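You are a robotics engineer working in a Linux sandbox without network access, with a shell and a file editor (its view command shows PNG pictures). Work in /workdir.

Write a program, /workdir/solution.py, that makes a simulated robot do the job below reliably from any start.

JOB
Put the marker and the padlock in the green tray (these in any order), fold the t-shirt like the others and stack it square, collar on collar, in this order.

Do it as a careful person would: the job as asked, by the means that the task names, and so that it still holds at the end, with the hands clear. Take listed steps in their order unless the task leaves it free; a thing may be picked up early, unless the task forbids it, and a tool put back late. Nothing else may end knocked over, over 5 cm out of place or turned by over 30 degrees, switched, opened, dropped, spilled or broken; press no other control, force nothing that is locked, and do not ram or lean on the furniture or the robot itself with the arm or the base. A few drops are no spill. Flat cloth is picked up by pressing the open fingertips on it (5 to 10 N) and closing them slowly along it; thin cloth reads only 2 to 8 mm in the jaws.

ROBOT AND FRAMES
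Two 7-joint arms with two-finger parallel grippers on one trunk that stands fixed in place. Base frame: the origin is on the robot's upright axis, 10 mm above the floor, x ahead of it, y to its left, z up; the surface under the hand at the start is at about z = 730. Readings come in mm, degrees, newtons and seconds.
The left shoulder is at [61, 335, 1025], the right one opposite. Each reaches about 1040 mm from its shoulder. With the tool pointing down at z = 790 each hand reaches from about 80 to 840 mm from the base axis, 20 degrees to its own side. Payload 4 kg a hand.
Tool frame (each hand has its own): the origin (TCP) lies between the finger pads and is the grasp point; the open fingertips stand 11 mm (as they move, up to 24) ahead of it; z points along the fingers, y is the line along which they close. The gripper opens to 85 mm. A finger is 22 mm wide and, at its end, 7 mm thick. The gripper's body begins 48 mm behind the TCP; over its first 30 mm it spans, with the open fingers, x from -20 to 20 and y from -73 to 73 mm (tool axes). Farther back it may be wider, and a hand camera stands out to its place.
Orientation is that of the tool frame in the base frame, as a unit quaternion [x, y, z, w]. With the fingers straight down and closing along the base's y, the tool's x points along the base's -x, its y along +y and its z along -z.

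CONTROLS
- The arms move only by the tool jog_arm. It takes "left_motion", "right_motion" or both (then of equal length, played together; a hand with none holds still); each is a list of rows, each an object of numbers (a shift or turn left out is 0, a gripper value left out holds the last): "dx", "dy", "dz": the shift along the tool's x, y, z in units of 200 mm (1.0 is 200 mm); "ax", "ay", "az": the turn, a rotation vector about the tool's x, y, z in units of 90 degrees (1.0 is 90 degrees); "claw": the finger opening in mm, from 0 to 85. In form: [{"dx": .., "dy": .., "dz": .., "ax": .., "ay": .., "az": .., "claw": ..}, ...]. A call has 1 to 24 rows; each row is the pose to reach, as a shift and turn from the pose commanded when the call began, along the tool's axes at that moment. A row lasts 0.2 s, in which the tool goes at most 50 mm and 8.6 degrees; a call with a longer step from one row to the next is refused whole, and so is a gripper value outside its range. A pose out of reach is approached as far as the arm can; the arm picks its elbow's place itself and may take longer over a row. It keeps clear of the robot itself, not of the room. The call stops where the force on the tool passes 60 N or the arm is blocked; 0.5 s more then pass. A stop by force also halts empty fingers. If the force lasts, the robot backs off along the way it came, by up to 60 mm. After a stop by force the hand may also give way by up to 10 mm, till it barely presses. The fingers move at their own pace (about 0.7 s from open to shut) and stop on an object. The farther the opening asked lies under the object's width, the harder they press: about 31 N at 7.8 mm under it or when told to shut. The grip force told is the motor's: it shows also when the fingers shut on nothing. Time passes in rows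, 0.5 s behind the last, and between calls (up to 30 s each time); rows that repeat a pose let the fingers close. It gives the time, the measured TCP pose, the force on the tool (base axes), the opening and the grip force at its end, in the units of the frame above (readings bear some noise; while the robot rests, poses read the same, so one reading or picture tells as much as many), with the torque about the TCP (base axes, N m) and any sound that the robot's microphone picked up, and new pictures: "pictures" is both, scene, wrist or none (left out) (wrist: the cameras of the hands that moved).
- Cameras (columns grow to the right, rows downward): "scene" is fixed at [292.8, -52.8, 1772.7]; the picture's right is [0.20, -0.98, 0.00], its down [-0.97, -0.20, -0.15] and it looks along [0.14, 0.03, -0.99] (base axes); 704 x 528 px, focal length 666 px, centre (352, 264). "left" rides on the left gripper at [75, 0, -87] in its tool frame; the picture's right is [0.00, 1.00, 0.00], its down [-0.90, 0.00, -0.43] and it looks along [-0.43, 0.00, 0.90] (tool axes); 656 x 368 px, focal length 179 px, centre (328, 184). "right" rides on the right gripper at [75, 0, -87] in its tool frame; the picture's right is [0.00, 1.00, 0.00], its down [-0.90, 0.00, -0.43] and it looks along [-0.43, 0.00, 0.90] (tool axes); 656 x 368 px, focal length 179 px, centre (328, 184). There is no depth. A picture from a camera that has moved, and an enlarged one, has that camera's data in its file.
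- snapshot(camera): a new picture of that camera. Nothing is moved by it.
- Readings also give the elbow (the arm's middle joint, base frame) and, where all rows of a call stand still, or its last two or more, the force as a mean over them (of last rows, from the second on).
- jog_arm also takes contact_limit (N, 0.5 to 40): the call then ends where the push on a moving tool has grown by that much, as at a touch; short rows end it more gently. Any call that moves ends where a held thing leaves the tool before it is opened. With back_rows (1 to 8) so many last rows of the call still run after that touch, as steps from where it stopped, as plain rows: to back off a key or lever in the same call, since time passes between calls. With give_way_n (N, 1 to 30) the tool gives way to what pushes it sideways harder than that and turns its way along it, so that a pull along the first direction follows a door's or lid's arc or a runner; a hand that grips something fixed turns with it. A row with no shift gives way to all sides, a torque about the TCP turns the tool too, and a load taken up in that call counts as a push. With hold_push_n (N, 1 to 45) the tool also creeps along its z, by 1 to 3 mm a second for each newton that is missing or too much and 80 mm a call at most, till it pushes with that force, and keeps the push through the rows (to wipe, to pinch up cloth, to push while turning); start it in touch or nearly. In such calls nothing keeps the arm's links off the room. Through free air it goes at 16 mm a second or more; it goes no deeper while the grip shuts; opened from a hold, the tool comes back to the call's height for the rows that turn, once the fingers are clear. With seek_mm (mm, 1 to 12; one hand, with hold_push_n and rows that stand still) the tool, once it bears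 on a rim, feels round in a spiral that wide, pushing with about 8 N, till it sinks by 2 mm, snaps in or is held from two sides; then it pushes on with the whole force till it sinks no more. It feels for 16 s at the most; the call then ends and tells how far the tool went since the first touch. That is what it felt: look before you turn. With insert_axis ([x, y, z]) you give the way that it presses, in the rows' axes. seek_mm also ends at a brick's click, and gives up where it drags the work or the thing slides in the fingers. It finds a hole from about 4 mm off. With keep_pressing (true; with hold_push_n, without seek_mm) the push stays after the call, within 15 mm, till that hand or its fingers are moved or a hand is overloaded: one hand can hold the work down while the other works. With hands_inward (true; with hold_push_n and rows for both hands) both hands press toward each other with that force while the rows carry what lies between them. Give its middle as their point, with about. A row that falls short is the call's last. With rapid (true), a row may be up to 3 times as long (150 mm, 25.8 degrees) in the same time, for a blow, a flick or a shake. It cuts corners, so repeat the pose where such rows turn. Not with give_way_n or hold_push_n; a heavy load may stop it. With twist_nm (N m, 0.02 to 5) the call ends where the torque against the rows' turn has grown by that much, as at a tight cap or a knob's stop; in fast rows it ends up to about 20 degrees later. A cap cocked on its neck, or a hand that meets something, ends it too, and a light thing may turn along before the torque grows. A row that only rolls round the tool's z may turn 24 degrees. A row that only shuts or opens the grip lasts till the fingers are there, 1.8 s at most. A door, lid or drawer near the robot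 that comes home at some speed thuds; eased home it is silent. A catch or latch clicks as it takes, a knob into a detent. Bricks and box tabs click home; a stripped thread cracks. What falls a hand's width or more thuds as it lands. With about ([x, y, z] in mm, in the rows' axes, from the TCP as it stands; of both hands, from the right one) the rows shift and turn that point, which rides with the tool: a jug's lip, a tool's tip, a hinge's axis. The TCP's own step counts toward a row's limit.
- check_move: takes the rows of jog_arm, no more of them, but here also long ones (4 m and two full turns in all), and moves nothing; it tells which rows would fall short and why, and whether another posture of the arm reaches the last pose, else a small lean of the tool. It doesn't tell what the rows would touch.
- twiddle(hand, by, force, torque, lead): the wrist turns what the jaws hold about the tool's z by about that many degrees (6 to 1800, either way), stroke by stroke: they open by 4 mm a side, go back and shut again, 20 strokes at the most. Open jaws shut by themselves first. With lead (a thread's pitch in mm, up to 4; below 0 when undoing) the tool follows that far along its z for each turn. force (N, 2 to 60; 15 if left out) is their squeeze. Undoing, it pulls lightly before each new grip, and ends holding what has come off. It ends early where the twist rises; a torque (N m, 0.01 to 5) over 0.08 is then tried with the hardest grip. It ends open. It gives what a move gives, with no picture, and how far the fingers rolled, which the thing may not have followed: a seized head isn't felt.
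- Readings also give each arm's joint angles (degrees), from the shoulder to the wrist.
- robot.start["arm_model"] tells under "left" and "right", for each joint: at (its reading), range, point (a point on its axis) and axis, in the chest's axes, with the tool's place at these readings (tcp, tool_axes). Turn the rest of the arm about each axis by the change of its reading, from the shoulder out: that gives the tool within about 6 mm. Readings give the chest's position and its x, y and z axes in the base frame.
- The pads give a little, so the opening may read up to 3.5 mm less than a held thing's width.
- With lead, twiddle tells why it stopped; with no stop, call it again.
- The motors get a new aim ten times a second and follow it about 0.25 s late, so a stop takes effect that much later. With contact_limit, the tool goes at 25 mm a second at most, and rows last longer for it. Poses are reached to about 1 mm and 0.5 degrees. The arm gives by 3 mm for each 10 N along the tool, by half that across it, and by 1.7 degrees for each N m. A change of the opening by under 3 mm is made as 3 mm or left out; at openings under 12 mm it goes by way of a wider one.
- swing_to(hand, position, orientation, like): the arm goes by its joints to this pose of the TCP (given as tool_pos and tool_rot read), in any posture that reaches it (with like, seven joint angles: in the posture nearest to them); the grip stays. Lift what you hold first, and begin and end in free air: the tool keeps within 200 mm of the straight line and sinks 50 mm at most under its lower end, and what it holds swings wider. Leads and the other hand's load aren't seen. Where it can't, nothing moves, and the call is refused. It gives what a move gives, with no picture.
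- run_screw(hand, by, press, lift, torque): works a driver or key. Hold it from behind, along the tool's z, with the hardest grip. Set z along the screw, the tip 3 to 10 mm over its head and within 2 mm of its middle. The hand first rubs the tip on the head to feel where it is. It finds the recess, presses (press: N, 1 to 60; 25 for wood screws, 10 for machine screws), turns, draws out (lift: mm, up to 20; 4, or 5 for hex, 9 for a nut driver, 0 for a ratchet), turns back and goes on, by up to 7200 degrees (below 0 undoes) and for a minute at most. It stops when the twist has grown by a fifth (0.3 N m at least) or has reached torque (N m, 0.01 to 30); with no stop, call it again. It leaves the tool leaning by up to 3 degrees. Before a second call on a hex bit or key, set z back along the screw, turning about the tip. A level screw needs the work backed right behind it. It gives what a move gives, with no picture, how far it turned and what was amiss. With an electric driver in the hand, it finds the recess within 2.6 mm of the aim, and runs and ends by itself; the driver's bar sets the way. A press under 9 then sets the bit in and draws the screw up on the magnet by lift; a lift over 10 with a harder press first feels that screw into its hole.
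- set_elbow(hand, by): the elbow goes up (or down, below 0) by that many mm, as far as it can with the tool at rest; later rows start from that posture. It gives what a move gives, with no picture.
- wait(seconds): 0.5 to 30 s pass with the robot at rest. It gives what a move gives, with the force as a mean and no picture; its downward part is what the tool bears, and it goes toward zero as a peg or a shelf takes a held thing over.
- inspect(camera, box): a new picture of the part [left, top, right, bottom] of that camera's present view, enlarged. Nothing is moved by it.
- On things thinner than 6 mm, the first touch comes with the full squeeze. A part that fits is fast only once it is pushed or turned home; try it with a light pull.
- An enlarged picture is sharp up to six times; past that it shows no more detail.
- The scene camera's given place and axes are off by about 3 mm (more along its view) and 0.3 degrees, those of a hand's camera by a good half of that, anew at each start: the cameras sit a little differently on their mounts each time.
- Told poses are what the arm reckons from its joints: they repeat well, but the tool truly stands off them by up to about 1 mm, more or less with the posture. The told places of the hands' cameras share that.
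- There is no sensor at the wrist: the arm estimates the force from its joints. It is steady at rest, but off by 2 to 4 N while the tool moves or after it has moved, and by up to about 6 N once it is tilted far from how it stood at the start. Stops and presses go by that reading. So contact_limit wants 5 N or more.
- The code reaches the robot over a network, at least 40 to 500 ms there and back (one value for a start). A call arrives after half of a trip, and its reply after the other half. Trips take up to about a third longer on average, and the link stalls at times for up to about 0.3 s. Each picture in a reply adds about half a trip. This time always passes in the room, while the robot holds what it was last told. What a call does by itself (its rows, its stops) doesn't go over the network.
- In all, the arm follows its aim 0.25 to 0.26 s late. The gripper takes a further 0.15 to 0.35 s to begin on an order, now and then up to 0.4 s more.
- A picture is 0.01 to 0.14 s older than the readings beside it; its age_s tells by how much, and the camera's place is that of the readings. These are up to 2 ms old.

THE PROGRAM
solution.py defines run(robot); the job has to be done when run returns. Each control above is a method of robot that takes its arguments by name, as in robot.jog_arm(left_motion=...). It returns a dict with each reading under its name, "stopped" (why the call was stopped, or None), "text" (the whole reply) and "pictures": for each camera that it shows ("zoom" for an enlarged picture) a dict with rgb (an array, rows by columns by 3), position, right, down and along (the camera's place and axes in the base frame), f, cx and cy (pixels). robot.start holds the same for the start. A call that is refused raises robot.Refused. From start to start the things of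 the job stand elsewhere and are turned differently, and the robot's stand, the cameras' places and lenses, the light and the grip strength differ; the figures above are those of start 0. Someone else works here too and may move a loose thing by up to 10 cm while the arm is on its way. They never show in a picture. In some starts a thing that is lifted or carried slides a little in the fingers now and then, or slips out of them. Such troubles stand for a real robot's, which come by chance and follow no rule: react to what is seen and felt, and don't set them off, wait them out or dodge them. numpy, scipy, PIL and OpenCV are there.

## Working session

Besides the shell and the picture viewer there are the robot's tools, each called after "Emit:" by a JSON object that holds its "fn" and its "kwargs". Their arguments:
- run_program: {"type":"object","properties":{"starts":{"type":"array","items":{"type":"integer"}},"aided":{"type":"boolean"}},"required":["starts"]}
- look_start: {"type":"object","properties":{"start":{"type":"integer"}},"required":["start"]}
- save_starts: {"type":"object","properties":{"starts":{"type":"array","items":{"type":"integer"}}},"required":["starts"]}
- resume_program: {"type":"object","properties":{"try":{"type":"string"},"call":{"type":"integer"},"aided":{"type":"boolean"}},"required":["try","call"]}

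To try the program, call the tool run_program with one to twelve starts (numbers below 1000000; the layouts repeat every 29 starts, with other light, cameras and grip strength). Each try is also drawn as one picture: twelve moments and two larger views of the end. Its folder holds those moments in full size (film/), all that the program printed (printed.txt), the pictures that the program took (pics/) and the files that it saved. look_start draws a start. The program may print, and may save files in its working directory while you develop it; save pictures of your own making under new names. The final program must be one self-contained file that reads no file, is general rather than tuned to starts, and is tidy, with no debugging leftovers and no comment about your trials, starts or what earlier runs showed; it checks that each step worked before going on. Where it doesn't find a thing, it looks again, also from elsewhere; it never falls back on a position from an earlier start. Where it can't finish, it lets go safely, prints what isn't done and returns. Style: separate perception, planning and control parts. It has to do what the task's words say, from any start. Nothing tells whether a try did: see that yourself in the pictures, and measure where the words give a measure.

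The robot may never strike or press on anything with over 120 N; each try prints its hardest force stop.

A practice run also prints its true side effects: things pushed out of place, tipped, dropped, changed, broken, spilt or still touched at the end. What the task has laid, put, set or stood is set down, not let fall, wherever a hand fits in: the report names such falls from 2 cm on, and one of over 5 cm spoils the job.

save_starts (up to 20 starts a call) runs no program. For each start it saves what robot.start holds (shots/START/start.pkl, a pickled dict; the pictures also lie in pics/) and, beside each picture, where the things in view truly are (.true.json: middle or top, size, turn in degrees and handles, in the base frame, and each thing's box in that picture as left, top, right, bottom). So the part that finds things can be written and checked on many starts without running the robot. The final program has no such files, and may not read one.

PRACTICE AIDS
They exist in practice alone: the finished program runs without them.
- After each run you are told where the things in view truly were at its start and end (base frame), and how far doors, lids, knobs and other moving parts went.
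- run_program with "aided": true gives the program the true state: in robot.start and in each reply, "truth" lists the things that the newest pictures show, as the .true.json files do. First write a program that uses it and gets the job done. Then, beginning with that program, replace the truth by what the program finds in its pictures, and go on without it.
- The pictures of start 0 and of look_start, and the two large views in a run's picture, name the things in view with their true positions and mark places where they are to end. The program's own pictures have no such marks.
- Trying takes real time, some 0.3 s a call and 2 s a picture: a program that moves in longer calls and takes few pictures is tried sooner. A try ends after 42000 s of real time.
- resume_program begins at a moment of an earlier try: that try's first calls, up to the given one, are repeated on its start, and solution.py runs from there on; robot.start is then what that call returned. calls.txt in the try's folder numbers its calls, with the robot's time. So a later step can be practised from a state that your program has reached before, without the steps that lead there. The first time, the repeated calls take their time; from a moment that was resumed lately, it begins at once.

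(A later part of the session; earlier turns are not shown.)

View /workdir/out/o.png

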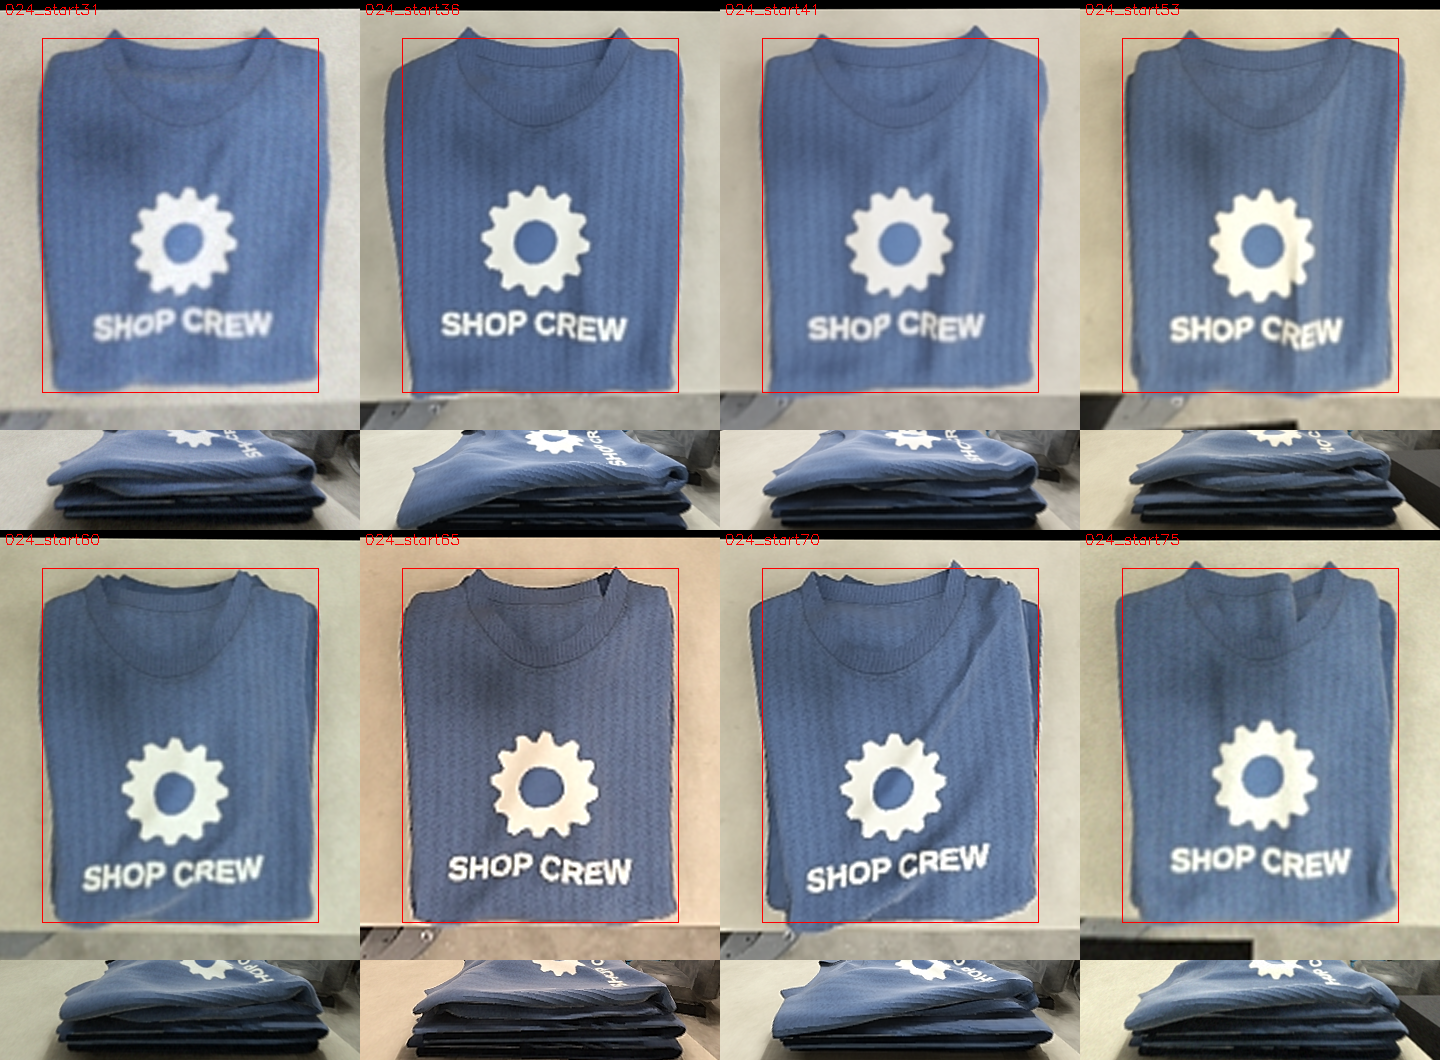

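```bash
cd /workdir && ls runs | tail -3 && wc -l dev/src/* && cat dev/src/00_head.py dev/src/05_debug.py dev/src/10_geometry.py dev/src/20_perception.py
```

```text
024_start70
024_start75
024_start82
   39 dev/src/00_head.py
   47 dev/src/05_debug.py
   40 dev/src/10_geometry.py
  269 dev/src/20_perception.py
  269 dev/src/30_planning.py
  164 dev/src/40_control.py
  314 dev/src/50_job.py
 1142 total
"""Put the marker and the padlock in the tray, then fold the t-shirt and stack it on its pile.

The shirt lies face down, the pile lies face up, and all collars point away from the robot.
So the shirt is folded in three two-handed moves:
  1. its left side is folded in;
  2. it is lifted by that crease and turned over onto its right side, which leaves a
     face-up strip with both sides tucked under;
  3. the strip is lifted by its middle, so that it hangs doubled, and is laid on the pile.

Parts: geometry, perception (pictures to places), planning (places to poses), control
(poses to robot calls) and the job itself. Units are mm, degrees and newtons.
"""
from collections import namedtuple
from contextlib import suppress

import cv2
import numpy as np
from scipy.spatial.transform import Rotation

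HANDS = ("left", "right")
UP = np.array([0.0, 0.0, 1.0])


class Trouble(Exception):
    """A step did not work; the message tells what was seen or felt."""


class NotSeen(Trouble):
    """The pictures do not show what was looked for."""


class Slipped(Trouble):
    """What a hand held has left its fingers."""


class FellShort(Trouble):
    """An arm did not get to the pose that was asked."""


import time, pickle, sys
np.set_printoptions(precision=0, suppress=True, linewidth=200)
T0 = time.time(); LOG = open("log.txt", "w"); NC = [0]
def log(*a):
    print(*a, file=LOG, flush=True)
def say(*a):
    print(*a); log(*a)
def trace(s, control, arguments, reply):
    NC[0] += 1; r = s.readings
    f = sys._getframe(2); names = []
    while f and f.f_code.co_name != "run": names.append(f.f_code.co_name); f = f.f_back
    n = len(arguments.get("left_motion", arguments.get("right_motion", [])))
    log(NC[0], "<".join(x for x in names if x != "play")[:40], n or "", "t=%.1f" % r["time"], "wall %.0f" % (time.time() - T0), reply.get("stopped") or "",
        *([] if control == "snapshot" else [f"{h[0]}{s.pose(h).tip} F{np.array(r[h+'_contact_force'])} w{s.opening(h)} q{np.array(r[h+'_joint angles'])}" for h in HANDS if h + "_motion" in arguments or arguments.get("hand") == h]))
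    for l in reply["text"].split("\n"):
        if l and not l.startswith(("time", "left", "right", "chest", "truth", "picture")): log("    !", l[:200])
def truths(s, word):
    return [t for t in s.readings.get("truth") or [] if word in t["name"]]


def report(job, frame):
    for t in job.arms.readings.get("truth") or []:
        if t["name"] == "blue t-shirt": log("   TRUE", *frame.local(t["own_corners"]), "neck", frame.local(t["neck"]), "top", t["top_z"] - frame.origin[2], {k: v for k, v in t.items() if k not in ("name", "centre", "corners", "own_corners", "neck", "top_z", "box")})
CLOTH = True
RESUME = None
HOOK = None
def checkpoint(job, *extra):
    def enc(x):
        if isinstance(x, Frame): return f"Frame({x.origin.round(1).tolist()},{x.yaw:.2f})"
        if isinstance(x, np.ndarray): return f"np.array({x.round(1).tolist()})"
        if hasattr(x, "_fields"): return type(x).__name__ + "(" + ",".join(map(enc, x)) + ")"
        return repr(float(x))
    with open("states.txt", "a") as f:
        print(NC[0], sys._getframe(1).f_code.co_name, "dict(" + ",".join(f"{k}={enc(v)}" for k, v in job.__dict__.items() if k not in ("arms", "extra")) + ",extra=[" + ",".join(map(enc, extra)) + "])", file=f)
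def debug_steps(job, steps):
    if RESUME: job.__dict__.update(eval(RESUME))
    if HOOK: return [("hook", lambda: globals()[HOOK](job))]
    return steps if CLOTH else steps[:2]
def final_views(job, name="final"):
    f = job.pile.frame
    P = job.view(right=viewpoint("right", f(0, 0), 330, f.yaw))
    if name != "returned":
        job.arms.move({"right": [reachable("right", f(0, 290, 200), tool(f.yaw - 90, 30))]})
        P += job.view(right=reachable("right", f(0, 260, 20), tool(f.yaw - 90, 65)))
    pickle.dump(([dict(p, rgb=np.asarray(p["rgb"])) for p in P], f.origin, f.yaw), open(name + ".pkl", "wb"))


# ---------------------------------------------------------------------------------------
# Geometry
# ---------------------------------------------------------------------------------------

def unit(vector):
    return np.asarray(vector, float) / np.linalg.norm(vector)


def bearing(vector):
    return float(np.degrees(np.arctan2(vector[1], vector[0])))


def nearest_angle(angle, wanted, period):
    """The angle that equals `angle` up to whole periods and is nearest to `wanted`."""
    return wanted + (angle - wanted + period / 2) % period - period / 2


def turn(axis, degrees):
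    return Rotation.from_rotvec(unit(axis) * degrees, degrees=True)


def ease(share):
    return share * share * (3 - 2 * share)


class Frame:
    """A level frame: u runs along its yaw, v to the left of that and h up."""

    def __init__(self, origin, yaw=0.0):
        self.origin, self.yaw = np.array(origin, float), float(yaw)
        self.axes = turn(UP, yaw).as_matrix().T
        self.ahead, self.left = self.axes[:2]

    def __call__(self, u, v, h=0.0):
        return self.origin + np.stack(np.broadcast_arrays(u, v, h), -1) @ self.axes

    def local(self, points):
        return (np.asarray(points) - self.origin) @ self.axes.T


# ---------------------------------------------------------------------------------------
# Perception
# ---------------------------------------------------------------------------------------

# The frame of a Box lies in its middle, with u along its length.
Box = namedtuple("Box", "frame length width")
# The frame of a Shirt lies in the middle of its hem, with u toward the collar.
Shirt = namedtuple("Shirt", "frame length width cuff")

WORKSPACE = ((130, 1200), (-1100, 700))
TABLE_HEIGHTS = np.arange(700.0, 781.0)
CELL = 2.0
GOOD_MATCH = 0.5
PILE_SWELL = 8.0


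def contains(box, points):
    return np.all(np.abs(box.frame.local(points)[..., :2]) < [box.length / 2, box.width / 2], axis=-1)


def raster(frame, u_range, v_range, cell=CELL):
    """Points of a level grid; rows run along u and columns along v."""
    return frame(*np.meshgrid(np.arange(*u_range, cell), np.arange(*v_range, cell), indexing="ij"))


def sample(picture, image, points):
    """Values of a wrist picture's `image` at a grid of points, and where the hand leaves them in view."""
    rays = points - np.array(picture["position"])
    depth = np.maximum(rays @ np.array(picture["along"]), 1e-3)
    col = picture["cx"] + picture["f"] * (rays @ np.array(picture["right"])) / depth
    row = picture["cy"] + picture["f"] * (rays @ np.array(picture["down"])) / depth
    across, below = (col - picture["cx"]) / picture["f"], (row - picture["cy"]) / picture["f"]
    between_fingers = (np.abs(across) < picture["opening"] / 250 - 0.04) & (below < 0.5)
    behind_hand = (below > 0.08) & (np.abs(across) < 0.6 + 1.2 * below) & ~between_fingers
    inside = (col > 1) & (col < image.shape[1] - 1) & (row > 1) & (row < image.shape[0] - 1)
    values = cv2.remap(image.astype(np.float32), (col - 0.5).astype(np.float32),
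                       (row - 0.5).astype(np.float32), cv2.INTER_LINEAR)
    return values, inside & ~behind_hand


def channels(picture):
    return cv2.split(cv2.GaussianBlur(np.asarray(picture["rgb"], np.float32), (0, 0), 0.6))


def blueness(picture):
    """How much of each pixel is blue cloth. Colour tells the inside, the sharper red channel the edge."""
    red, _, blue = channels(picture)
    inside = (blue - red - 4 > 0.06 * (blue + red)).astype(np.float32)
    window = np.ones((7, 7))
    light, dark = cv2.dilate(red, window), cv2.erode(red, window)
    edge = (light - red) / np.maximum(light - dark, 0.4 * light + 1)
    return np.maximum(inside, cv2.dilate(inside, window) * edge)


def greenness(picture):
    red, green, blue = channels(picture)
    other = np.maximum(red, blue)
    return np.clip(0.5 + 6 * ((green - other - 2) / (green + other + 10) - 0.04), 0, 1)


def outlines(pictures, colour, heights, least_area):
    """Outlines, largest first, of what has the colour at all these heights. Near pictures count most."""
    points = raster(Frame([0, 0, heights[0]]), *WORKSPACE)
    votes = np.zeros(points.shape[:2])
    for picture in pictures:
        image = colour(picture)
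        values, seen = zip(*(sample(picture, image, points + UP * (h - heights[0])) for h in heights))
        nearness = 400 / np.linalg.norm(points - np.array(picture["position"]), axis=-1)
        votes += np.all(seen, 0) * nearness ** 8 * (np.min(values, 0) - 0.5)
    mask = cv2.morphologyEx((votes > 0).astype(np.uint8), cv2.MORPH_OPEN, np.ones((3, 3)))
    contours = cv2.findContours(mask, cv2.RETR_EXTERNAL, cv2.CHAIN_APPROX_NONE)[0]
    return [points[c[:, 0, 1], c[:, 0, 0]] for c in sorted(contours, key=cv2.contourArea, reverse=True)
            if cv2.contourArea(c) * CELL ** 2 > least_area]


def stereo_height(pictures, points, heights):
    """The height at which the pictures agree best on where the cloth is blue."""
    images = [blueness(picture) for picture in pictures]

    def disagreement(height):
        level = points * [1, 1, 0] + UP * height
        values, seen = map(np.array, zip(*(sample(p, i, level) for p, i in zip(pictures, images))))
        mean = (values * seen).sum(0) / np.maximum(seen.sum(0), 1)
        return (seen * (values - mean) ** 2).sum() / max(np.maximum(seen.sum(0) - 1, 0).sum(), 1)

    return float(min(heights, key=disagreement))


def side_lines(local, u_from, u_to):
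    """Lines v(u) along the left and the right side of an outline that is given in a frame."""
    stations, left, right = [], [], []
    for u in np.arange(u_from, u_to, 8.0):
        across = local[np.abs(local[:, 0] - u) < 2 * CELL, 1]
        if len(across) > 1:
            stations.append(u)
            left.append(across.max())
            right.append(across.min())
    if len(stations) < 5:
        raise NotSeen("the cloth shows no straight sides")
    stations = np.array(stations)
    first, second = np.triu_indices(len(stations), 1)
    lines = []
    for side in map(np.array, (left, right)):
        slope = np.median((side[second] - side[first]) / (stations[second] - stations[first]))
        lines.append(np.polynomial.Polynomial([np.median(side - slope * stations), slope]))
    return lines


def fit_box(outline, yaw, straight=(0.06, 0.8)):
    """The box round a garment that lies roughly along `yaw`; its sides are straight over that share of its length."""
    frame = Frame(outline.mean(0), yaw)
    for _ in range(3):
        local = frame.local(outline)
        near, far = local[:, 0].min(), local[:, 0].max()
        left, right = side_lines(local, *(near + share * (far - near) for share in straight))
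        axis = (left + right) / 2
        width = (left - right)(near + np.mean(straight) * (far - near))
        near = side_lines(local[:, 1::-1], axis(near) - 0.4 * width, axis(near) + 0.4 * width)[1](axis(near))
        middle = (near + far) / 2
        frame = Frame(frame(middle, axis(middle)), frame.yaw + bearing([1, axis(1) - axis(0)]))
    return Box(frame, far - near, width)


def find_garments(pictures, height):
    """Outlines of the spread shirt and of the pile."""
    found = outlines(pictures, blueness, [height], 50000)
    if len(found) < 2:
        raise NotSeen("the t-shirt and its pile are not both in view")
    return found[:2]


def find_table_height(pictures):
    rim = find_garments(pictures, TABLE_HEIGHTS.mean())[0][::3]
    outward = rim - rim.mean(0)
    outward /= np.linalg.norm(outward, axis=1, keepdims=True)
    band = rim[:, None] + outward[:, None] * np.arange(-30, 21, CELL)[:, None]
    return stereo_height(pictures, band, TABLE_HEIGHTS) - 1.5


def find_shirt(pictures, table):
    outline = find_garments(pictures, table + 1.5)[0]
    box = fit_box(outline, 0.0, (0.1, 0.5))
    frame = Frame(box.frame(-box.length / 2, 0, -1.5), box.frame.yaw)
    local = frame.local(outline)
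    return Shirt(frame, box.length, box.width, local[local[:, 1] > local[:, 1].max() - CELL].mean(0)[:2])


def find_pile(pictures, rough, table):
    """The top of the pile, which was last seen as the box `rough`."""
    print_area = raster(rough.frame, (-0.4 * rough.length, 0.3 * rough.length), (-0.33 * rough.width, 0.33 * rough.width))
    top = stereo_height(pictures, print_area, table + np.arange(5.0, 90.0))
    box = fit_box(outline_near(pictures, top, rough.frame.origin), rough.frame.yaw)
    return box._replace(frame=Frame(box.frame(0, 0, PILE_SWELL), box.frame.yaw))


def outline_near(pictures, height, point):
    found = outlines(pictures, blueness, [height], 50000)
    if not found:
        raise NotSeen("no garment is in view")
    return min(found, key=lambda outline: np.linalg.norm(outline.mean(0) - point))


def find_crease(pictures, shirt):
    """The line v(u) along the left side of the partly folded shirt."""
    outline = outline_near(pictures, shirt.frame.origin[2] + 4, shirt.frame(shirt.length / 2, 0))
    return side_lines(shirt.frame.local(outline), 20, shirt.length - 60)[0]


def find_flap(picture, site, width):
    """The line v(u) along the right edge of what still lies on the table when the shirt hangs over `site`."""
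    pieces = [site.local(piece) for piece in outlines([picture], blueness, [site.origin[2] + 2], 3000)]
    pieces = [piece for piece in pieces if piece[:, 1].max() > -width]
    if not pieces:
        raise NotSeen("the hanging t-shirt's edge is not in view")
    return side_lines(np.vstack(pieces), 30, 220)[1]


def find_folded(pictures, rough):
    """The box round the folded garment that lies about in the frame `rough`."""
    return fit_box(outline_near(pictures, rough.origin[2], rough.origin), rough.yaw)


def find_tray(pictures, table):
    """The tray, with u pointing to the robot's right."""
    for outline in outlines(pictures, greenness, [table + 8, table + 30], 9000):
        centre, (length, width), yaw = cv2.minAreaRect(outline[:, :2].astype(np.float32))
        if length < width:
            length, width, yaw = width, length, yaw + 90
        if 150 < length < 260 and 100 < width < 180:
            return Box(Frame([*centre, table], nearest_angle(yaw, -90, 180)), length, width)
    raise NotSeen("the green tray is not in view")


def table_round(tray, shirt):
    """The part of the table on which the tray stands; the spread shirt spans nearly all of its depth."""
    middle = shirt.frame(shirt.length / 2, shirt.frame.local(tray.frame.origin)[1] - 20)
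    return Box(Frame(middle, shirt.frame.yaw), shirt.length + 76, tray.length + 340)


def marker_look(u, v):
    """Where a marker shows yellow, white and either of them; u points to the cap."""
    cap = (u > 18) & (u < 62) & (np.abs(v) < 11)
    barrel = (u > -62) & (u <= 18) & (np.abs(v) < 10)
    label = (u > -45) & (u < -3) & (np.abs(v) < 6)
    return cap, barrel & ~label, label


def padlock_look(u, v):
    """The same for a padlock, whose brass may glint white; u points to the shackle."""
    body = (u > -33) & (u < 1) & (np.abs(v) < 21)
    shackle = (u >= 1) & (np.abs(np.hypot(np.maximum(u - 18, 0), v) - 12.5) < 3.5)
    return np.zeros_like(body), shackle, body


def stencil(look, yaw, cell):
    """Weights on the yellow and white maps: a perfect match on a bare top sums to 1."""
    reach = cell * np.ceil(72 / cell)
    grid = raster(Frame([0, 0, 0]), (-reach, reach + cell / 2), (-reach, reach + cell / 2), cell)
    local = Frame([0, 0, 0], yaw).local(grid)
    yellow, white, either = look(local[..., 0], local[..., 1])
    shape = yellow | white | either
    gap = cv2.distanceTransform((~shape).astype(np.uint8), cv2.DIST_L2, 3) * cell
    around = np.interp(gap, [0.5, 4, 10, 14], [0, 0.8, 0.8, 0])
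    weights = np.dstack([1.0 * (yellow | either) - white - around, 1.0 * (white | either) - yellow - around])
    return cv2.GaussianBlur((weights / shape.sum()).astype(np.float32), (0, 0), 1.5 / cell)


def standing_out(values, plain, cell):
    """How far logarithmic values differ from those of the bare top around them."""
    values = np.where(plain, values - np.median(values[plain]), 0)
    total, count = (cv2.blur(np.float32(layer), (int(240 / cell),) * 2) for layer in (np.clip(values, -0.15, 0.15), plain))
    levels = np.clip(128 + 250 * np.where(plain, values, total / np.maximum(count, 0.01)), 0, 255).astype(np.uint8)
    return plain * (values - (cv2.medianBlur(levels, int(45 / cell) * 2 + 1) - 128.0) / 250)


def yellow_and_white(picture, points, on_table, cell):
    """Maps of what is yellower, and of what is whiter or brighter, than the table."""
    red, green, blue = channels(picture)
    tint, seen = sample(picture, np.log((blue + 4) / (red + 4)), points)
    coloured = (blue > 1.25 * red) | (greenness(picture) > 0.5) | (red < 60)
    plain = seen & on_table & (sample(picture, coloured, points)[0] < 0.5)
    if not plain.any():
        return np.zeros((*plain.shape, 2), np.float32)
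    tint = standing_out(tint, plain, cell)
    shine = standing_out(sample(picture, np.log(green + 4), points)[0], plain, cell)
    yellow = np.interp(tint, [-0.3, -0.08], [1, 0])
    white = np.maximum(np.interp(tint, [0.015, 0.055], [0, 1]), np.interp(shine, [0.07, 0.15], [0, 1]) - yellow)
    return np.dstack([yellow, white]).astype(np.float32)


def find_thing(pictures, look, area, around, radius):
    """The frame of the best match for `look` in the box `area`, within `radius` of a point, or None."""
    cell, yaw_step = (1.5, 4) if radius < 200 else (2.5, 8)
    span = (-radius - 72, radius + 72)
    points = raster(Frame(around + UP * 11), span, span, cell)
    on_table = contains(area, points)
    stencils = {yaw: stencil(look, yaw, cell) for yaw in range(0, 360, yaw_step)}
    best_score, best = GOOD_MATCH, None
    for picture in pictures:
        maps = yellow_and_white(picture, points, on_table, cell)
        for yaw, weights in stencils.items():
            _, score, _, (col, row) = cv2.minMaxLoc(cv2.matchTemplate(maps, weights, cv2.TM_CCORR))
            if score > best_score:
                half = len(weights) // 2
                best_score, best = score, Frame(points[row + half, col + half] - UP * 11, yaw)
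                best.score = score  #DBG
    return best
```

```bash
cd /workdir && cat dev/src/30_planning.py dev/src/40_control.py
```

```text
# ---------------------------------------------------------------------------------------
# Planning
# ---------------------------------------------------------------------------------------

# `tip` is where the fingertips are when shut; an opening of None keeps the grip as it is.
Pose = namedtuple("Pose", "tip rotation opening", defaults=[None])

SHOULDERS = {"left": np.array([60.0, 330.0, 1025.0]), "right": np.array([60.0, -330.0, 1025.0])}
TIP_AHEAD = 24.0
WRIST_TO_TIP = 333.5
WRIST_SPAN = (258.0, 715.0)
FINGER_WIDTH = 22.0
FINGER_THICKNESS = 7.0
PLAY = 12.0
TRAY_RIM = 30.0
CARRY_HEIGHT = 45.0
CORNERS = np.array([[-1, -1, 1, 1], [-1, 1, -1, 1]])
WIDE_OPEN = 85.0


def tool(heading, lean=0.0):
    """Fingers down and closing across `heading`; they lean toward it, and the camera is on that side."""
    return Rotation.from_euler("ZYZ", [heading, 180 - lean, 180], degrees=True)


def reachable(hand, tip, rotation, opening=None):
    """The pose at `tip` whose tool is tilted from `rotation` just as far as the arm's reach asks."""
    ray = tip - SHOULDERS[hand]
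    fingers, distance = rotation.apply(UP), np.linalg.norm(ray)
    angle = np.degrees(np.arccos(fingers @ ray / distance))
    cosines = (distance ** 2 + WRIST_TO_TIP ** 2 - np.square(WRIST_SPAN)) / (2 * distance * WRIST_TO_TIP)
    allowed = np.clip(angle, *np.degrees(np.arccos(np.clip(cosines, -1, 1))))
    return Pose(tip, turn(np.cross(fingers, ray), angle - allowed) * rotation, opening)


def shifted(pose, shift, opening=None):
    return Pose(pose.tip + shift, pose.rotation, opening)


def leaning(hand, tip, heading, least_lean=0.0):
    """The pose at `tip` with both fingertips level, leaning toward `heading` as far as the reach asks."""
    for lean in np.arange(least_lean, 66.0):
        rotation = tool(heading, lean)
        if np.linalg.norm(tip - rotation.apply(UP * WRIST_TO_TIP) - SHOULDERS[hand]) < WRIST_SPAN[1] - 5:
            return Pose(tip, rotation)
    raise Trouble(f"the {hand} hand cannot reach the cloth")


def above(pose, height, opening=None):
    """The pose raised so that the lowest corner of the fingertips is `height` over its tip."""
    return shifted(pose, UP * (height + abs(pose.rotation.as_matrix()[2, 0]) * FINGER_WIDTH / 2), opening)


def viewpoint(hand, point, height=340.0, heading=0.0):
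    """A pose from which the hand's camera sees the table round `point` clear of the fingers."""
    for lean in range(0, 50, 2):
        tip = Frame(point, heading)(-30 - height * np.tan(np.radians(lean)), 0, height)
        pose = reachable(hand, tip, tool(heading, lean), WIDE_OPEN)
        if np.linalg.norm(tip - tool(heading, lean).apply(UP * WRIST_TO_TIP) - SHOULDERS[hand]) < WRIST_SPAN[1] + 40:
            break
    return pose


def survey_poses(x, aside):
    """Viewpoints of both hands, each over its own half of the table, `x` ahead of the robot."""
    return {hand: viewpoint(hand, np.array([x, y + aside, TABLE_HEIGHTS.mean()])) for hand, y in zip(HANDS, (120, -400))}


def both_hands(left, right):
    """Reachable poses for both hands, the left one tilted so that its wrist passes the right arm."""
    right = reachable("right", *right)
    right_arm = Frame(SHOULDERS["right"], bearing(right.tip - right.rotation.apply(UP * WRIST_TO_TIP) - SHOULDERS["right"]))
    gap = right_arm.local(left.tip - left.rotation.apply(UP * WRIST_TO_TIP))[1]
    tilt = np.degrees(max(ARM_GAP - gap, 0) / WRIST_TO_TIP)
    return reachable("left", left.tip, turn(right_arm.ahead, -tilt) * left.rotation, left.opening), right


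def as_ways(pairs):
    return dict(zip(HANDS, map(list, zip(*(both_hands(*pair) for pair in pairs)))))


def grip_pose(place, grip_at, heading, height, opening=None):
    """The left hand over a thing that lies in the frame `place`."""
    return reachable("left", place(grip_at, 0, height), tool(heading), opening)


def in_tray(tray, thing, place):
    return contains(tray, place(np.array([-0.5, 0.5]) * thing.length, 0)).all()


def berth(tray, thing, other):
    """The thing's place in the tray: in the corner that is farthest from the other thing."""
    points = [tray.frame(u * thing.berth[0], v * thing.berth[1]) for u in (1, -1) for v in (1, -1)]
    return Frame(max(points, key=lambda point: np.linalg.norm(point - other.origin)), tray.frame.yaw)


def tray_shift_needed(tray, thing, place):
    """The shift that takes the tray's wall from under the open fingers as they come down beside a thing."""
    half = np.array([tray.length, tray.width]) / 2
    grip = tray.frame.local(place(thing.grip_at, 0))[:2]
    axis = np.argmax(np.abs(grip) - half)
    side = np.sign(grip[axis])
    fingers = place(thing.grip_at + CORNERS[0] * FINGER_WIDTH / 2, CORNERS[1] * (thing.width / 2 + PLAY + FINGER_THICKNESS))
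    overlap = half[axis] - np.min(side * tray.frame.local(fingers)[:, axis])
    if overlap < -2 or abs(grip[axis]) < half[axis]:
        return np.zeros(3)
    return -side * tray.frame.axes[axis] * (overlap + 8)


def nudge_poses(tray, shift):
    """Where the left fingertips start and end that push the tray from inside, just under its rim."""
    way = unit(shift)
    wall = np.abs(tray.frame.axes[:2] @ way) @ [tray.length / 2, tray.width / 2] - FINGER_WIDTH / 2 - 2
    touch = tray.frame(0, 0, TRAY_RIM - 7) + way * wall
    return [reachable("left", tip, tool(tray.frame.yaw + 90), 8) for tip in (touch - way * 20, touch + shift)]


def side_fold_grips(shirt, inward):
    """The left hem corner and the left cuff."""
    frame = shirt.frame
    corner, cuff = frame(32, shirt.width / 2 - 25 - inward), frame(*(shirt.cuff - [8, 37 + inward]))
    return {"left": leaning("left", corner, frame.yaw), "right": leaning("right", cuff, frame.yaw + 32)}


def side_fold_ways(shirt, held, width):
    """The rising and the falling half of the arcs that carry the held side over a crease at half the folded `width`."""
    frame, pairs = shirt.frame, []
    for share in np.arange(1, 19) / 18:
        arc = np.array([np.cos(np.pi * share), np.sin(np.pi * share)])
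        arc /= np.linalg.norm(arc, 1.5)
        pair = []
        for hand, heading in zip(HANDS, (0, 32 - 45 * share)):
            u, v, _ = frame.local(held[hand].tip)
            crease = width / 2 + SIDE_CREEP[hand]
            tip = frame(u, crease + (v - crease) * arc[0], 0.95 * (v - crease) * arc[1])
            pair.append(above(leaning(hand, tip, frame.yaw + heading), 3 + 12 * share))
        pairs.append(pair)
    return as_ways(pairs[:9]), as_ways(pairs[9:])


def crease_grips(shirt, crease):
    """Both ends of the first crease, which runs along v = crease(u)."""
    frame = shirt.frame
    hem, shoulder = (frame(u, crease(u) - 10) for u in (30, shirt.length - 62))
    heading = (frame.yaw + bearing(shoulder - SHOULDERS["right"])) / 2
    return {"left": leaning("left", hem, frame.yaw), "right": leaning("right", shoulder, heading)}


def strip_site(shirt, tray, width):
    """Where the strip is to lie, beside the tray and between the arms: a frame in its left hem corner."""
    frame = Frame(shirt.frame(-5, width / 2), min(shirt.frame.yaw, -4))
    corners = tray.frame(CORNERS[0] * tray.length / 2, CORNERS[1] * tray.width / 2)
    between_arms = SHOULDERS["right"][1] + 85 + width - frame.origin[1]
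    return Frame(frame(0, min(frame.local(corners)[:, 1].min() - 25, between_arms)), frame.yaw)


def hoist_ways(shirt, held, site, width):
    """Lifts the crease and draws the shirt to the left till only its right side lies on the table."""
    start, span = held["left"].tip, held["right"].tip - held["left"].tip
    top = site(shirt.frame.local(start)[0], TRAIL, width + 5)
    swing, pairs = site.yaw - bearing(span), []
    for share in np.arange(1, 15) / 14:
        tip = start + (top - start) * [share ** 1.5, share ** 1.5, 1 - (1 - share) ** 1.5]
        twist = turn(UP, swing * share ** 1.5)
        pairs.append((Pose(tip, twist * held["left"].rotation), Pose(tip + twist.apply(span), twist * held["right"].rotation)))
    return as_ways(pairs)


def turn_over_ways(site, fold, held, grips, width):
    """Lays the hanging shirt back over its right side, with the new crease `fold` to the left of `site`."""
    landing, pairs = fold - width - TURN_CREEP, []
    for share in np.linspace(0, 1, 13):
        v, height = fold + (landing - fold) * share, np.interp(share, [0, 0.85, 1], [width, 35, 14])
        pairs.append([above(Pose(site(site.local(held[hand].tip)[0], v), turn(site.ahead, tilt * share) * grips[hand]), height)
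                      for hand, tilt in zip(HANDS, (0, 35))])
    return as_ways(pairs)


def waist_grips(strip, waist, outward):
    """Two places across the strip, `waist` from its middle, where a tucked side lies under the front."""
    frame, half = strip.frame, strip.width / 2 + outward
    return {"left": leaning("left", frame(waist, half - INSET[0] + 8), frame.yaw - 90, LEFT_LEAN),
            "right": leaning("right", frame(waist, INSET[1] - half), frame.yaw - 90)}


def laying_track(pile, drop, draw):
    """(u, h) over the pile for hands from which cloth hangs by `drop`: it lands `draw` too far and is drawn taut."""
    share = np.linspace(0, 1, 21)
    to_go = (drop + draw) * (1 - (share + ease(share)) / 2)
    return np.c_[pile.length / 2 + COLLAR_LEAD - drop + to_go, np.interp(to_go, [0, 45, drop + draw], [LAY_END, 32, drop + 14])]


def left_reach(pile, drop, draw, slide=0.0):
    """How far from its shoulder the left hand starts to lay cloth on the pile, once that is slid to the left."""
    u, h = laying_track(pile, drop, draw)[0]
    return np.linalg.norm(pile.frame(u, pile.width / 2 - INSET[0] + slide, h) - SHOULDERS["left"]) + CLAMP


def slide_needed(pile, strip):
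    """How far the pile has to come toward the strip for the left hand to reach well over its far end."""
    gap = pile.frame.local(strip.frame(np.array([-strip.length / 2, 0]), -strip.width / 2))[:, 1].min() - pile.width / 2
    slides = [0.0, *np.arange(25.0, gap - 40, 5.0)]
    return min(slides, key=lambda slide: max(left_reach(pile, strip.length / 2 - 20, DRAW, slide), EASY_REACH))


def push_poses(pile, table, side, distance):
    """Where two fingertips start and end that push the pile by the foot of its left (1) or right (-1) side."""
    edge, poses = pile.width / 2 + FINGER_WIDTH / 2 + 2, []
    for out in (edge + 30, edge - distance):
        tip = pile.frame(8, side * out, table + 5 - pile.frame.origin[2])
        pose = reachable("right", tip, tool(pile.frame.yaw - 90))
        poses.append(above(pose, 32 * abs(pose.rotation.as_matrix()[2, 1]), 64))
    return poses


def stacking_ways(held, strip, pile, drop):
    """The ways that lift the strip by its waist, carry it over the pile and lay it down."""
    clamps = {hand: strip.frame.local(pose.tip - pose.rotation.apply(UP * CLAMP)) for hand, pose in held.items()}
    waist, _, level = np.mean(list(clamps.values()), 0)
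    start = strip.frame(waist, 0, level)

    def pair(middle, share, tilt, twist):
        frame, poses = Frame(middle, strip.frame.yaw + (pile.frame.yaw + SKEW - strip.frame.yaw) * share), []
        for hand, tilted, inward in zip(HANDS, (0, 1), (-1, 1)):
            rotation = turn(frame.left, -tilt * tilted) * turn(frame.ahead, ROLL * twist * tilted) * turn(UP, frame.yaw - strip.frame.yaw - CUP * twist * inward) * held[hand].rotation
            clamp = frame(0, clamps[hand][1] - SPREAD * twist * inward)
            rotation = reachable(hand, clamp + unit(clamp - SHOULDERS[hand]) * CLAMP, rotation).rotation
            poses.append(above(Pose(clamp + rotation.apply(UP * CLAMP), rotation), 0))
        return poses

    draw = min(np.arange(DRAW, 0, -5), key=lambda draw: max(left_reach(pile, drop, draw), FULL_REACH))
    log("draw", draw)  #DBG
    track = [pile.frame(u, 0, h + CLAMP) for u, h in laying_track(pile, drop, draw)]
    top = np.array([*start[:2], track[0][2] + 15])
    lift = [pair(start + (top - start) * ease(share), 0, 0, min(2 * share, 1)) for share in np.arange(1, 17) / 16]
    carry = [pair(top + (track[0] - top) * ease(share), ease(share), 20 * share, 1) for share in np.arange(1, 19) / 18]
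    lay = [pair(point, 1, 20 + 15 * share, min(2.5 * (1 - share), 1)) for share, point in zip(np.linspace(0, 1, len(track)), track)]
    return as_ways(lift), as_ways(carry), as_ways(lay[1:])


def release_ways(held, sweep, clearances=(0, 0)):
    """The fingers open, rise by their clearance, brush the bit that they held over along `sweep`, and leave."""
    steps = [(0, 0, 0), (0.05, 0.3, 0), (0.2, 0.9, 0), (0.45, 1, 0), (0.75, 1, 2), (1, 1, 10), (1, 0, 50), (1, 0, 90)]
    return as_ways([[shifted(held[hand], sweep * swept + UP * (clearance * cleared + rise), 26)
                     for hand, clearance in zip(HANDS, clearances)] for swept, cleared, rise in steps])


ARM_GAP = 135.0
SIDE_CREEP = {"left": 4.0, "right": 18.0}
TURN_CREEP = 25.0
TRAIL = 85.0
INSET = (62.0, 64.0)
CUP = 15.0
SPREAD = 0.0
ROLL = 0.0
LAY_END = 12.0
FULL_REACH = 1042.0
CLAMP = 14.0
SKEW = -2.5
ANCHOR = 0
NARROWER = 4
LEFT_LEAN = 22.0
DRAW = 40.0
COLLAR_LEAD = 2.0
EASY_REACH = 930.0
WAIST_OPENING = 64
WAIST_PUSH = 10


# ---------------------------------------------------------------------------------------
# Control
# ---------------------------------------------------------------------------------------

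class Arms:
    """The robot's two arms, moved by poses in the base frame."""

    MOST_ROWS = 24
    ROW_TURN = 8.0
    NEAR_ENOUGH = 15.0

    def __init__(self, robot):
        self.robot = robot
        self.readings = dict(robot.start)
        self.shut = dict.fromkeys(HANDS, False)
        self.trail = []

    def call(self, control, **arguments):
        try:
            reply = getattr(self.robot, control)(**arguments)
        except self.robot.Refused as refusal:
            raise Trouble(f"{control} was refused ({refusal})") from refusal
        self.readings.update(reply)
        trace(self, control, arguments, reply)  #DBG
        return reply

    def pose(self, hand):
        rotation = Rotation.from_quat(self.readings[f"{hand}_tool_rot"])
        return Pose(np.array(self.readings[f"{hand}_tool_pos"]) + rotation.apply(UP * TIP_AHEAD), rotation)

    def poses(self):
        return {hand: self.pose(hand) for hand in HANDS}

    def opening(self, hand):
        return self.readings[f"{hand}_gripper_width"]

    def holds_something(self, hand):
        return self.shut[hand] and self.opening(hand) > 1

    def force(self, hand):
        return np.linalg.norm(self.readings[f"{hand}_contact_force"])

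    def distance_to(self, hand, pose):
        """How far the hand is from a pose; a degree counts as 2 mm."""
        now = self.pose(hand)
        return max(np.linalg.norm(pose.tip - now.tip), 2 * np.degrees((now.rotation.inv() * pose.rotation).magnitude()))

    def look(self, hand):
        return dict(self.call("snapshot", camera=hand)["pictures"][hand], opening=self.opening(hand))

    def row(self, hand, pose):
        now = self.pose(hand)
        shift = pose.tip - now.tip + now.rotation.apply(UP * TIP_AHEAD) - pose.rotation.apply(UP * TIP_AHEAD)
        twist = (now.rotation.inv() * pose.rotation).as_rotvec(degrees=True)
        numbers = [*now.rotation.inv().apply(shift) / 200, *twist / 90]
        row = dict(zip(("dx", "dy", "dz", "ax", "ay", "az"), map(float, numbers)))
        return row if pose.opening is None else dict(row, claw=float(pose.opening))

    def play(self, rows, **options):
        """One call with one row for each pose. Returns why it was stopped, or None."""
        motions = {f"{hand}_motion": [self.row(hand, pose) for pose in poses] for hand, poses in rows.items()}
        for hand, poses in rows.items():
            if poses[-1].opening is not None:
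                self.shut[hand] = poses[-1].opening == 0
        return self.call("jog_arm", **motions, **options)["stopped"]

    def rows_along(self, ways, pace):
        """Cuts ways with equal numbers of poses into rows of at most `pace` mm, in step with each other."""
        rows = {hand: [] for hand in ways}
        last = {hand: self.pose(hand) for hand in ways}
        for goals in zip(*ways.values()):
            legs = [(goal.tip - last[hand].tip, (last[hand].rotation.inv() * goal.rotation).as_rotvec())
                    for hand, goal in zip(ways, goals)]
            count = 1 + int(max(max(np.linalg.norm(shift) / pace, np.degrees(np.linalg.norm(twist)) / self.ROW_TURN)
                                for shift, twist in legs))
            for hand, goal, (shift, twist) in zip(ways, goals, legs):
                rows[hand] += [Pose(last[hand].tip + shift * share,
                                    last[hand].rotation * Rotation.from_rotvec(twist * share), goal.opening)
                               for share in np.arange(1, count + 1) / count]
                last[hand] = goal
        return rows

    def move(self, ways, pace=48.0, holding=False):
        """Takes the hands through their poses, going on where a call ends early, and makes sure that they get there."""
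        setbacks = 0
        while all(ways.values()):
            rows = self.rows_along(ways, pace)
            part = {hand: poses[:self.MOST_ROWS] for hand, poses in rows.items()}
            stopped = self.play(part)
            distances = np.max([[self.distance_to(hand, pose) for pose in poses] for hand, poses in part.items()], 0)
            arrived = distances[-1] < self.NEAR_ENOUGH
            done = len(distances) if arrived else min(np.argmin(distances) + 1, len(distances) - 1)
            self.trail += [self.poses() | {hand: poses[index] for hand, poses in part.items()} for index in range(done)]
            if stopped and "left the tool" not in stopped:
                raise Trouble(f"a move was stopped ({stopped})")
            if holding and (stopped or not all(map(self.holds_something, ways))):
                raise Slipped("what was held slipped out of the fingers")
            setbacks += not arrived
            if not arrived: log("    ! short", distances[-1], done)  #DBG
            if setbacks > 3 or (not arrived and max(map(self.force, ways)) > 10):
                raise FellShort(f"a hand fell {distances[-1]:.0f} mm short of its aim")
            ways = {hand: poses[done:] for hand, poses in rows.items()}

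    def retrace(self):
        """Takes both hands back along the way that they came since the last pinch."""
        self.move({hand: [poses[hand] for poses in reversed(self.trail)] for hand in HANDS})

    def travel(self, poses):
        """Takes empty hands to poses in free air; by the joints if rows fail or leave a wrist wound up."""
        with suppress(FellShort):
            self.move({hand: [pose] for hand, pose in poses.items()})
        for hand, pose in poses.items():
            if self.distance_to(hand, pose) > self.NEAR_ENOUGH or abs(self.readings[f"{hand}_joint angles"][4]) > 90:
                self.swing(hand, pose)

    def swing(self, hand, pose):
        """Goes to the pose by the joints, into a posture with the elbow up and the wrist in mid range."""
        outward = bearing(pose.tip - SHOULDERS[hand]) * (-1 if hand == "left" else 1)
        self.call("swing_to", hand=hand, like=[outward, 30, 0, 85, 0, 60, 0],
                  position=(pose.tip - pose.rotation.apply(UP * TIP_AHEAD)).tolist(),
                  orientation=pose.rotation.as_quat().tolist())

    def rise(self, hand, height):
        if height:
            self.move({hand: [shifted(self.pose(hand), UP * height)]})

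    def let_go(self, hand):
        self.set_opening(hand, min(self.opening(hand) + 13, WIDE_OPEN), rise=2)
        self.rise(hand, 70)

    def touch_down(self, hand, depth):
        """Lowers the hand slowly by `depth` at most. Returns whether it met something."""
        rows = [shifted(self.pose(hand), -UP * step) for step in np.linspace(0, depth, int(depth / 2) + 1)[1:]]
        return bool(self.play({hand: rows}, contact_limit=7))

    def set_opening(self, hand, opening, rise=0.0):
        self.play({hand: [shifted(self.pose(hand), UP * rise)] * (rise > 0) + [shifted(self.pose(hand), UP * rise, opening)] * 3})

    def stroke(self, hands, anchor, gaps, push):
        """Takes the fingers through these openings while their tips press on cloth; the one toward `anchor` stays put."""
        rows = {}
        for hand in hands:
            pose = self.pose(hand)
            closing = pose.rotation.apply([0, 1, 0])
            closing *= np.sign(closing @ anchor)
            rows[hand] = [shifted(pose, closing * (max(gaps[0], 4) - max(gap, 4)) / 2, gap)
                          for gap in np.pad(gaps, (7, 3), "edge")]
        stopped = self.play(rows, hold_push_n=push)
        if stopped and "left the tool" not in stopped:
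            raise Trouble(f"a pinch was stopped ({stopped})")
        self.play({hand: [shifted(self.pose(hand), UP * 14)] for hand in hands})

    def pinch(self, grips, anchor, opening, push):
        """Gathers cloth between the fingertips and lifts it a little."""
        self.move({hand: [above(pose, height, opening) for height in (80, 7)] for hand, pose in grips.items()})
        self.trail = []
        self.stroke(grips, anchor, np.linspace(opening, 0, min(int(opening / 6), 14)), push)
        self.trail = [self.poses()]

    def unpinch(self, hands, anchor, opening, push):
        """Spreads the gathered cloth out again."""
        self.stroke(hands, anchor, np.linspace(0, opening, 9), push)
```

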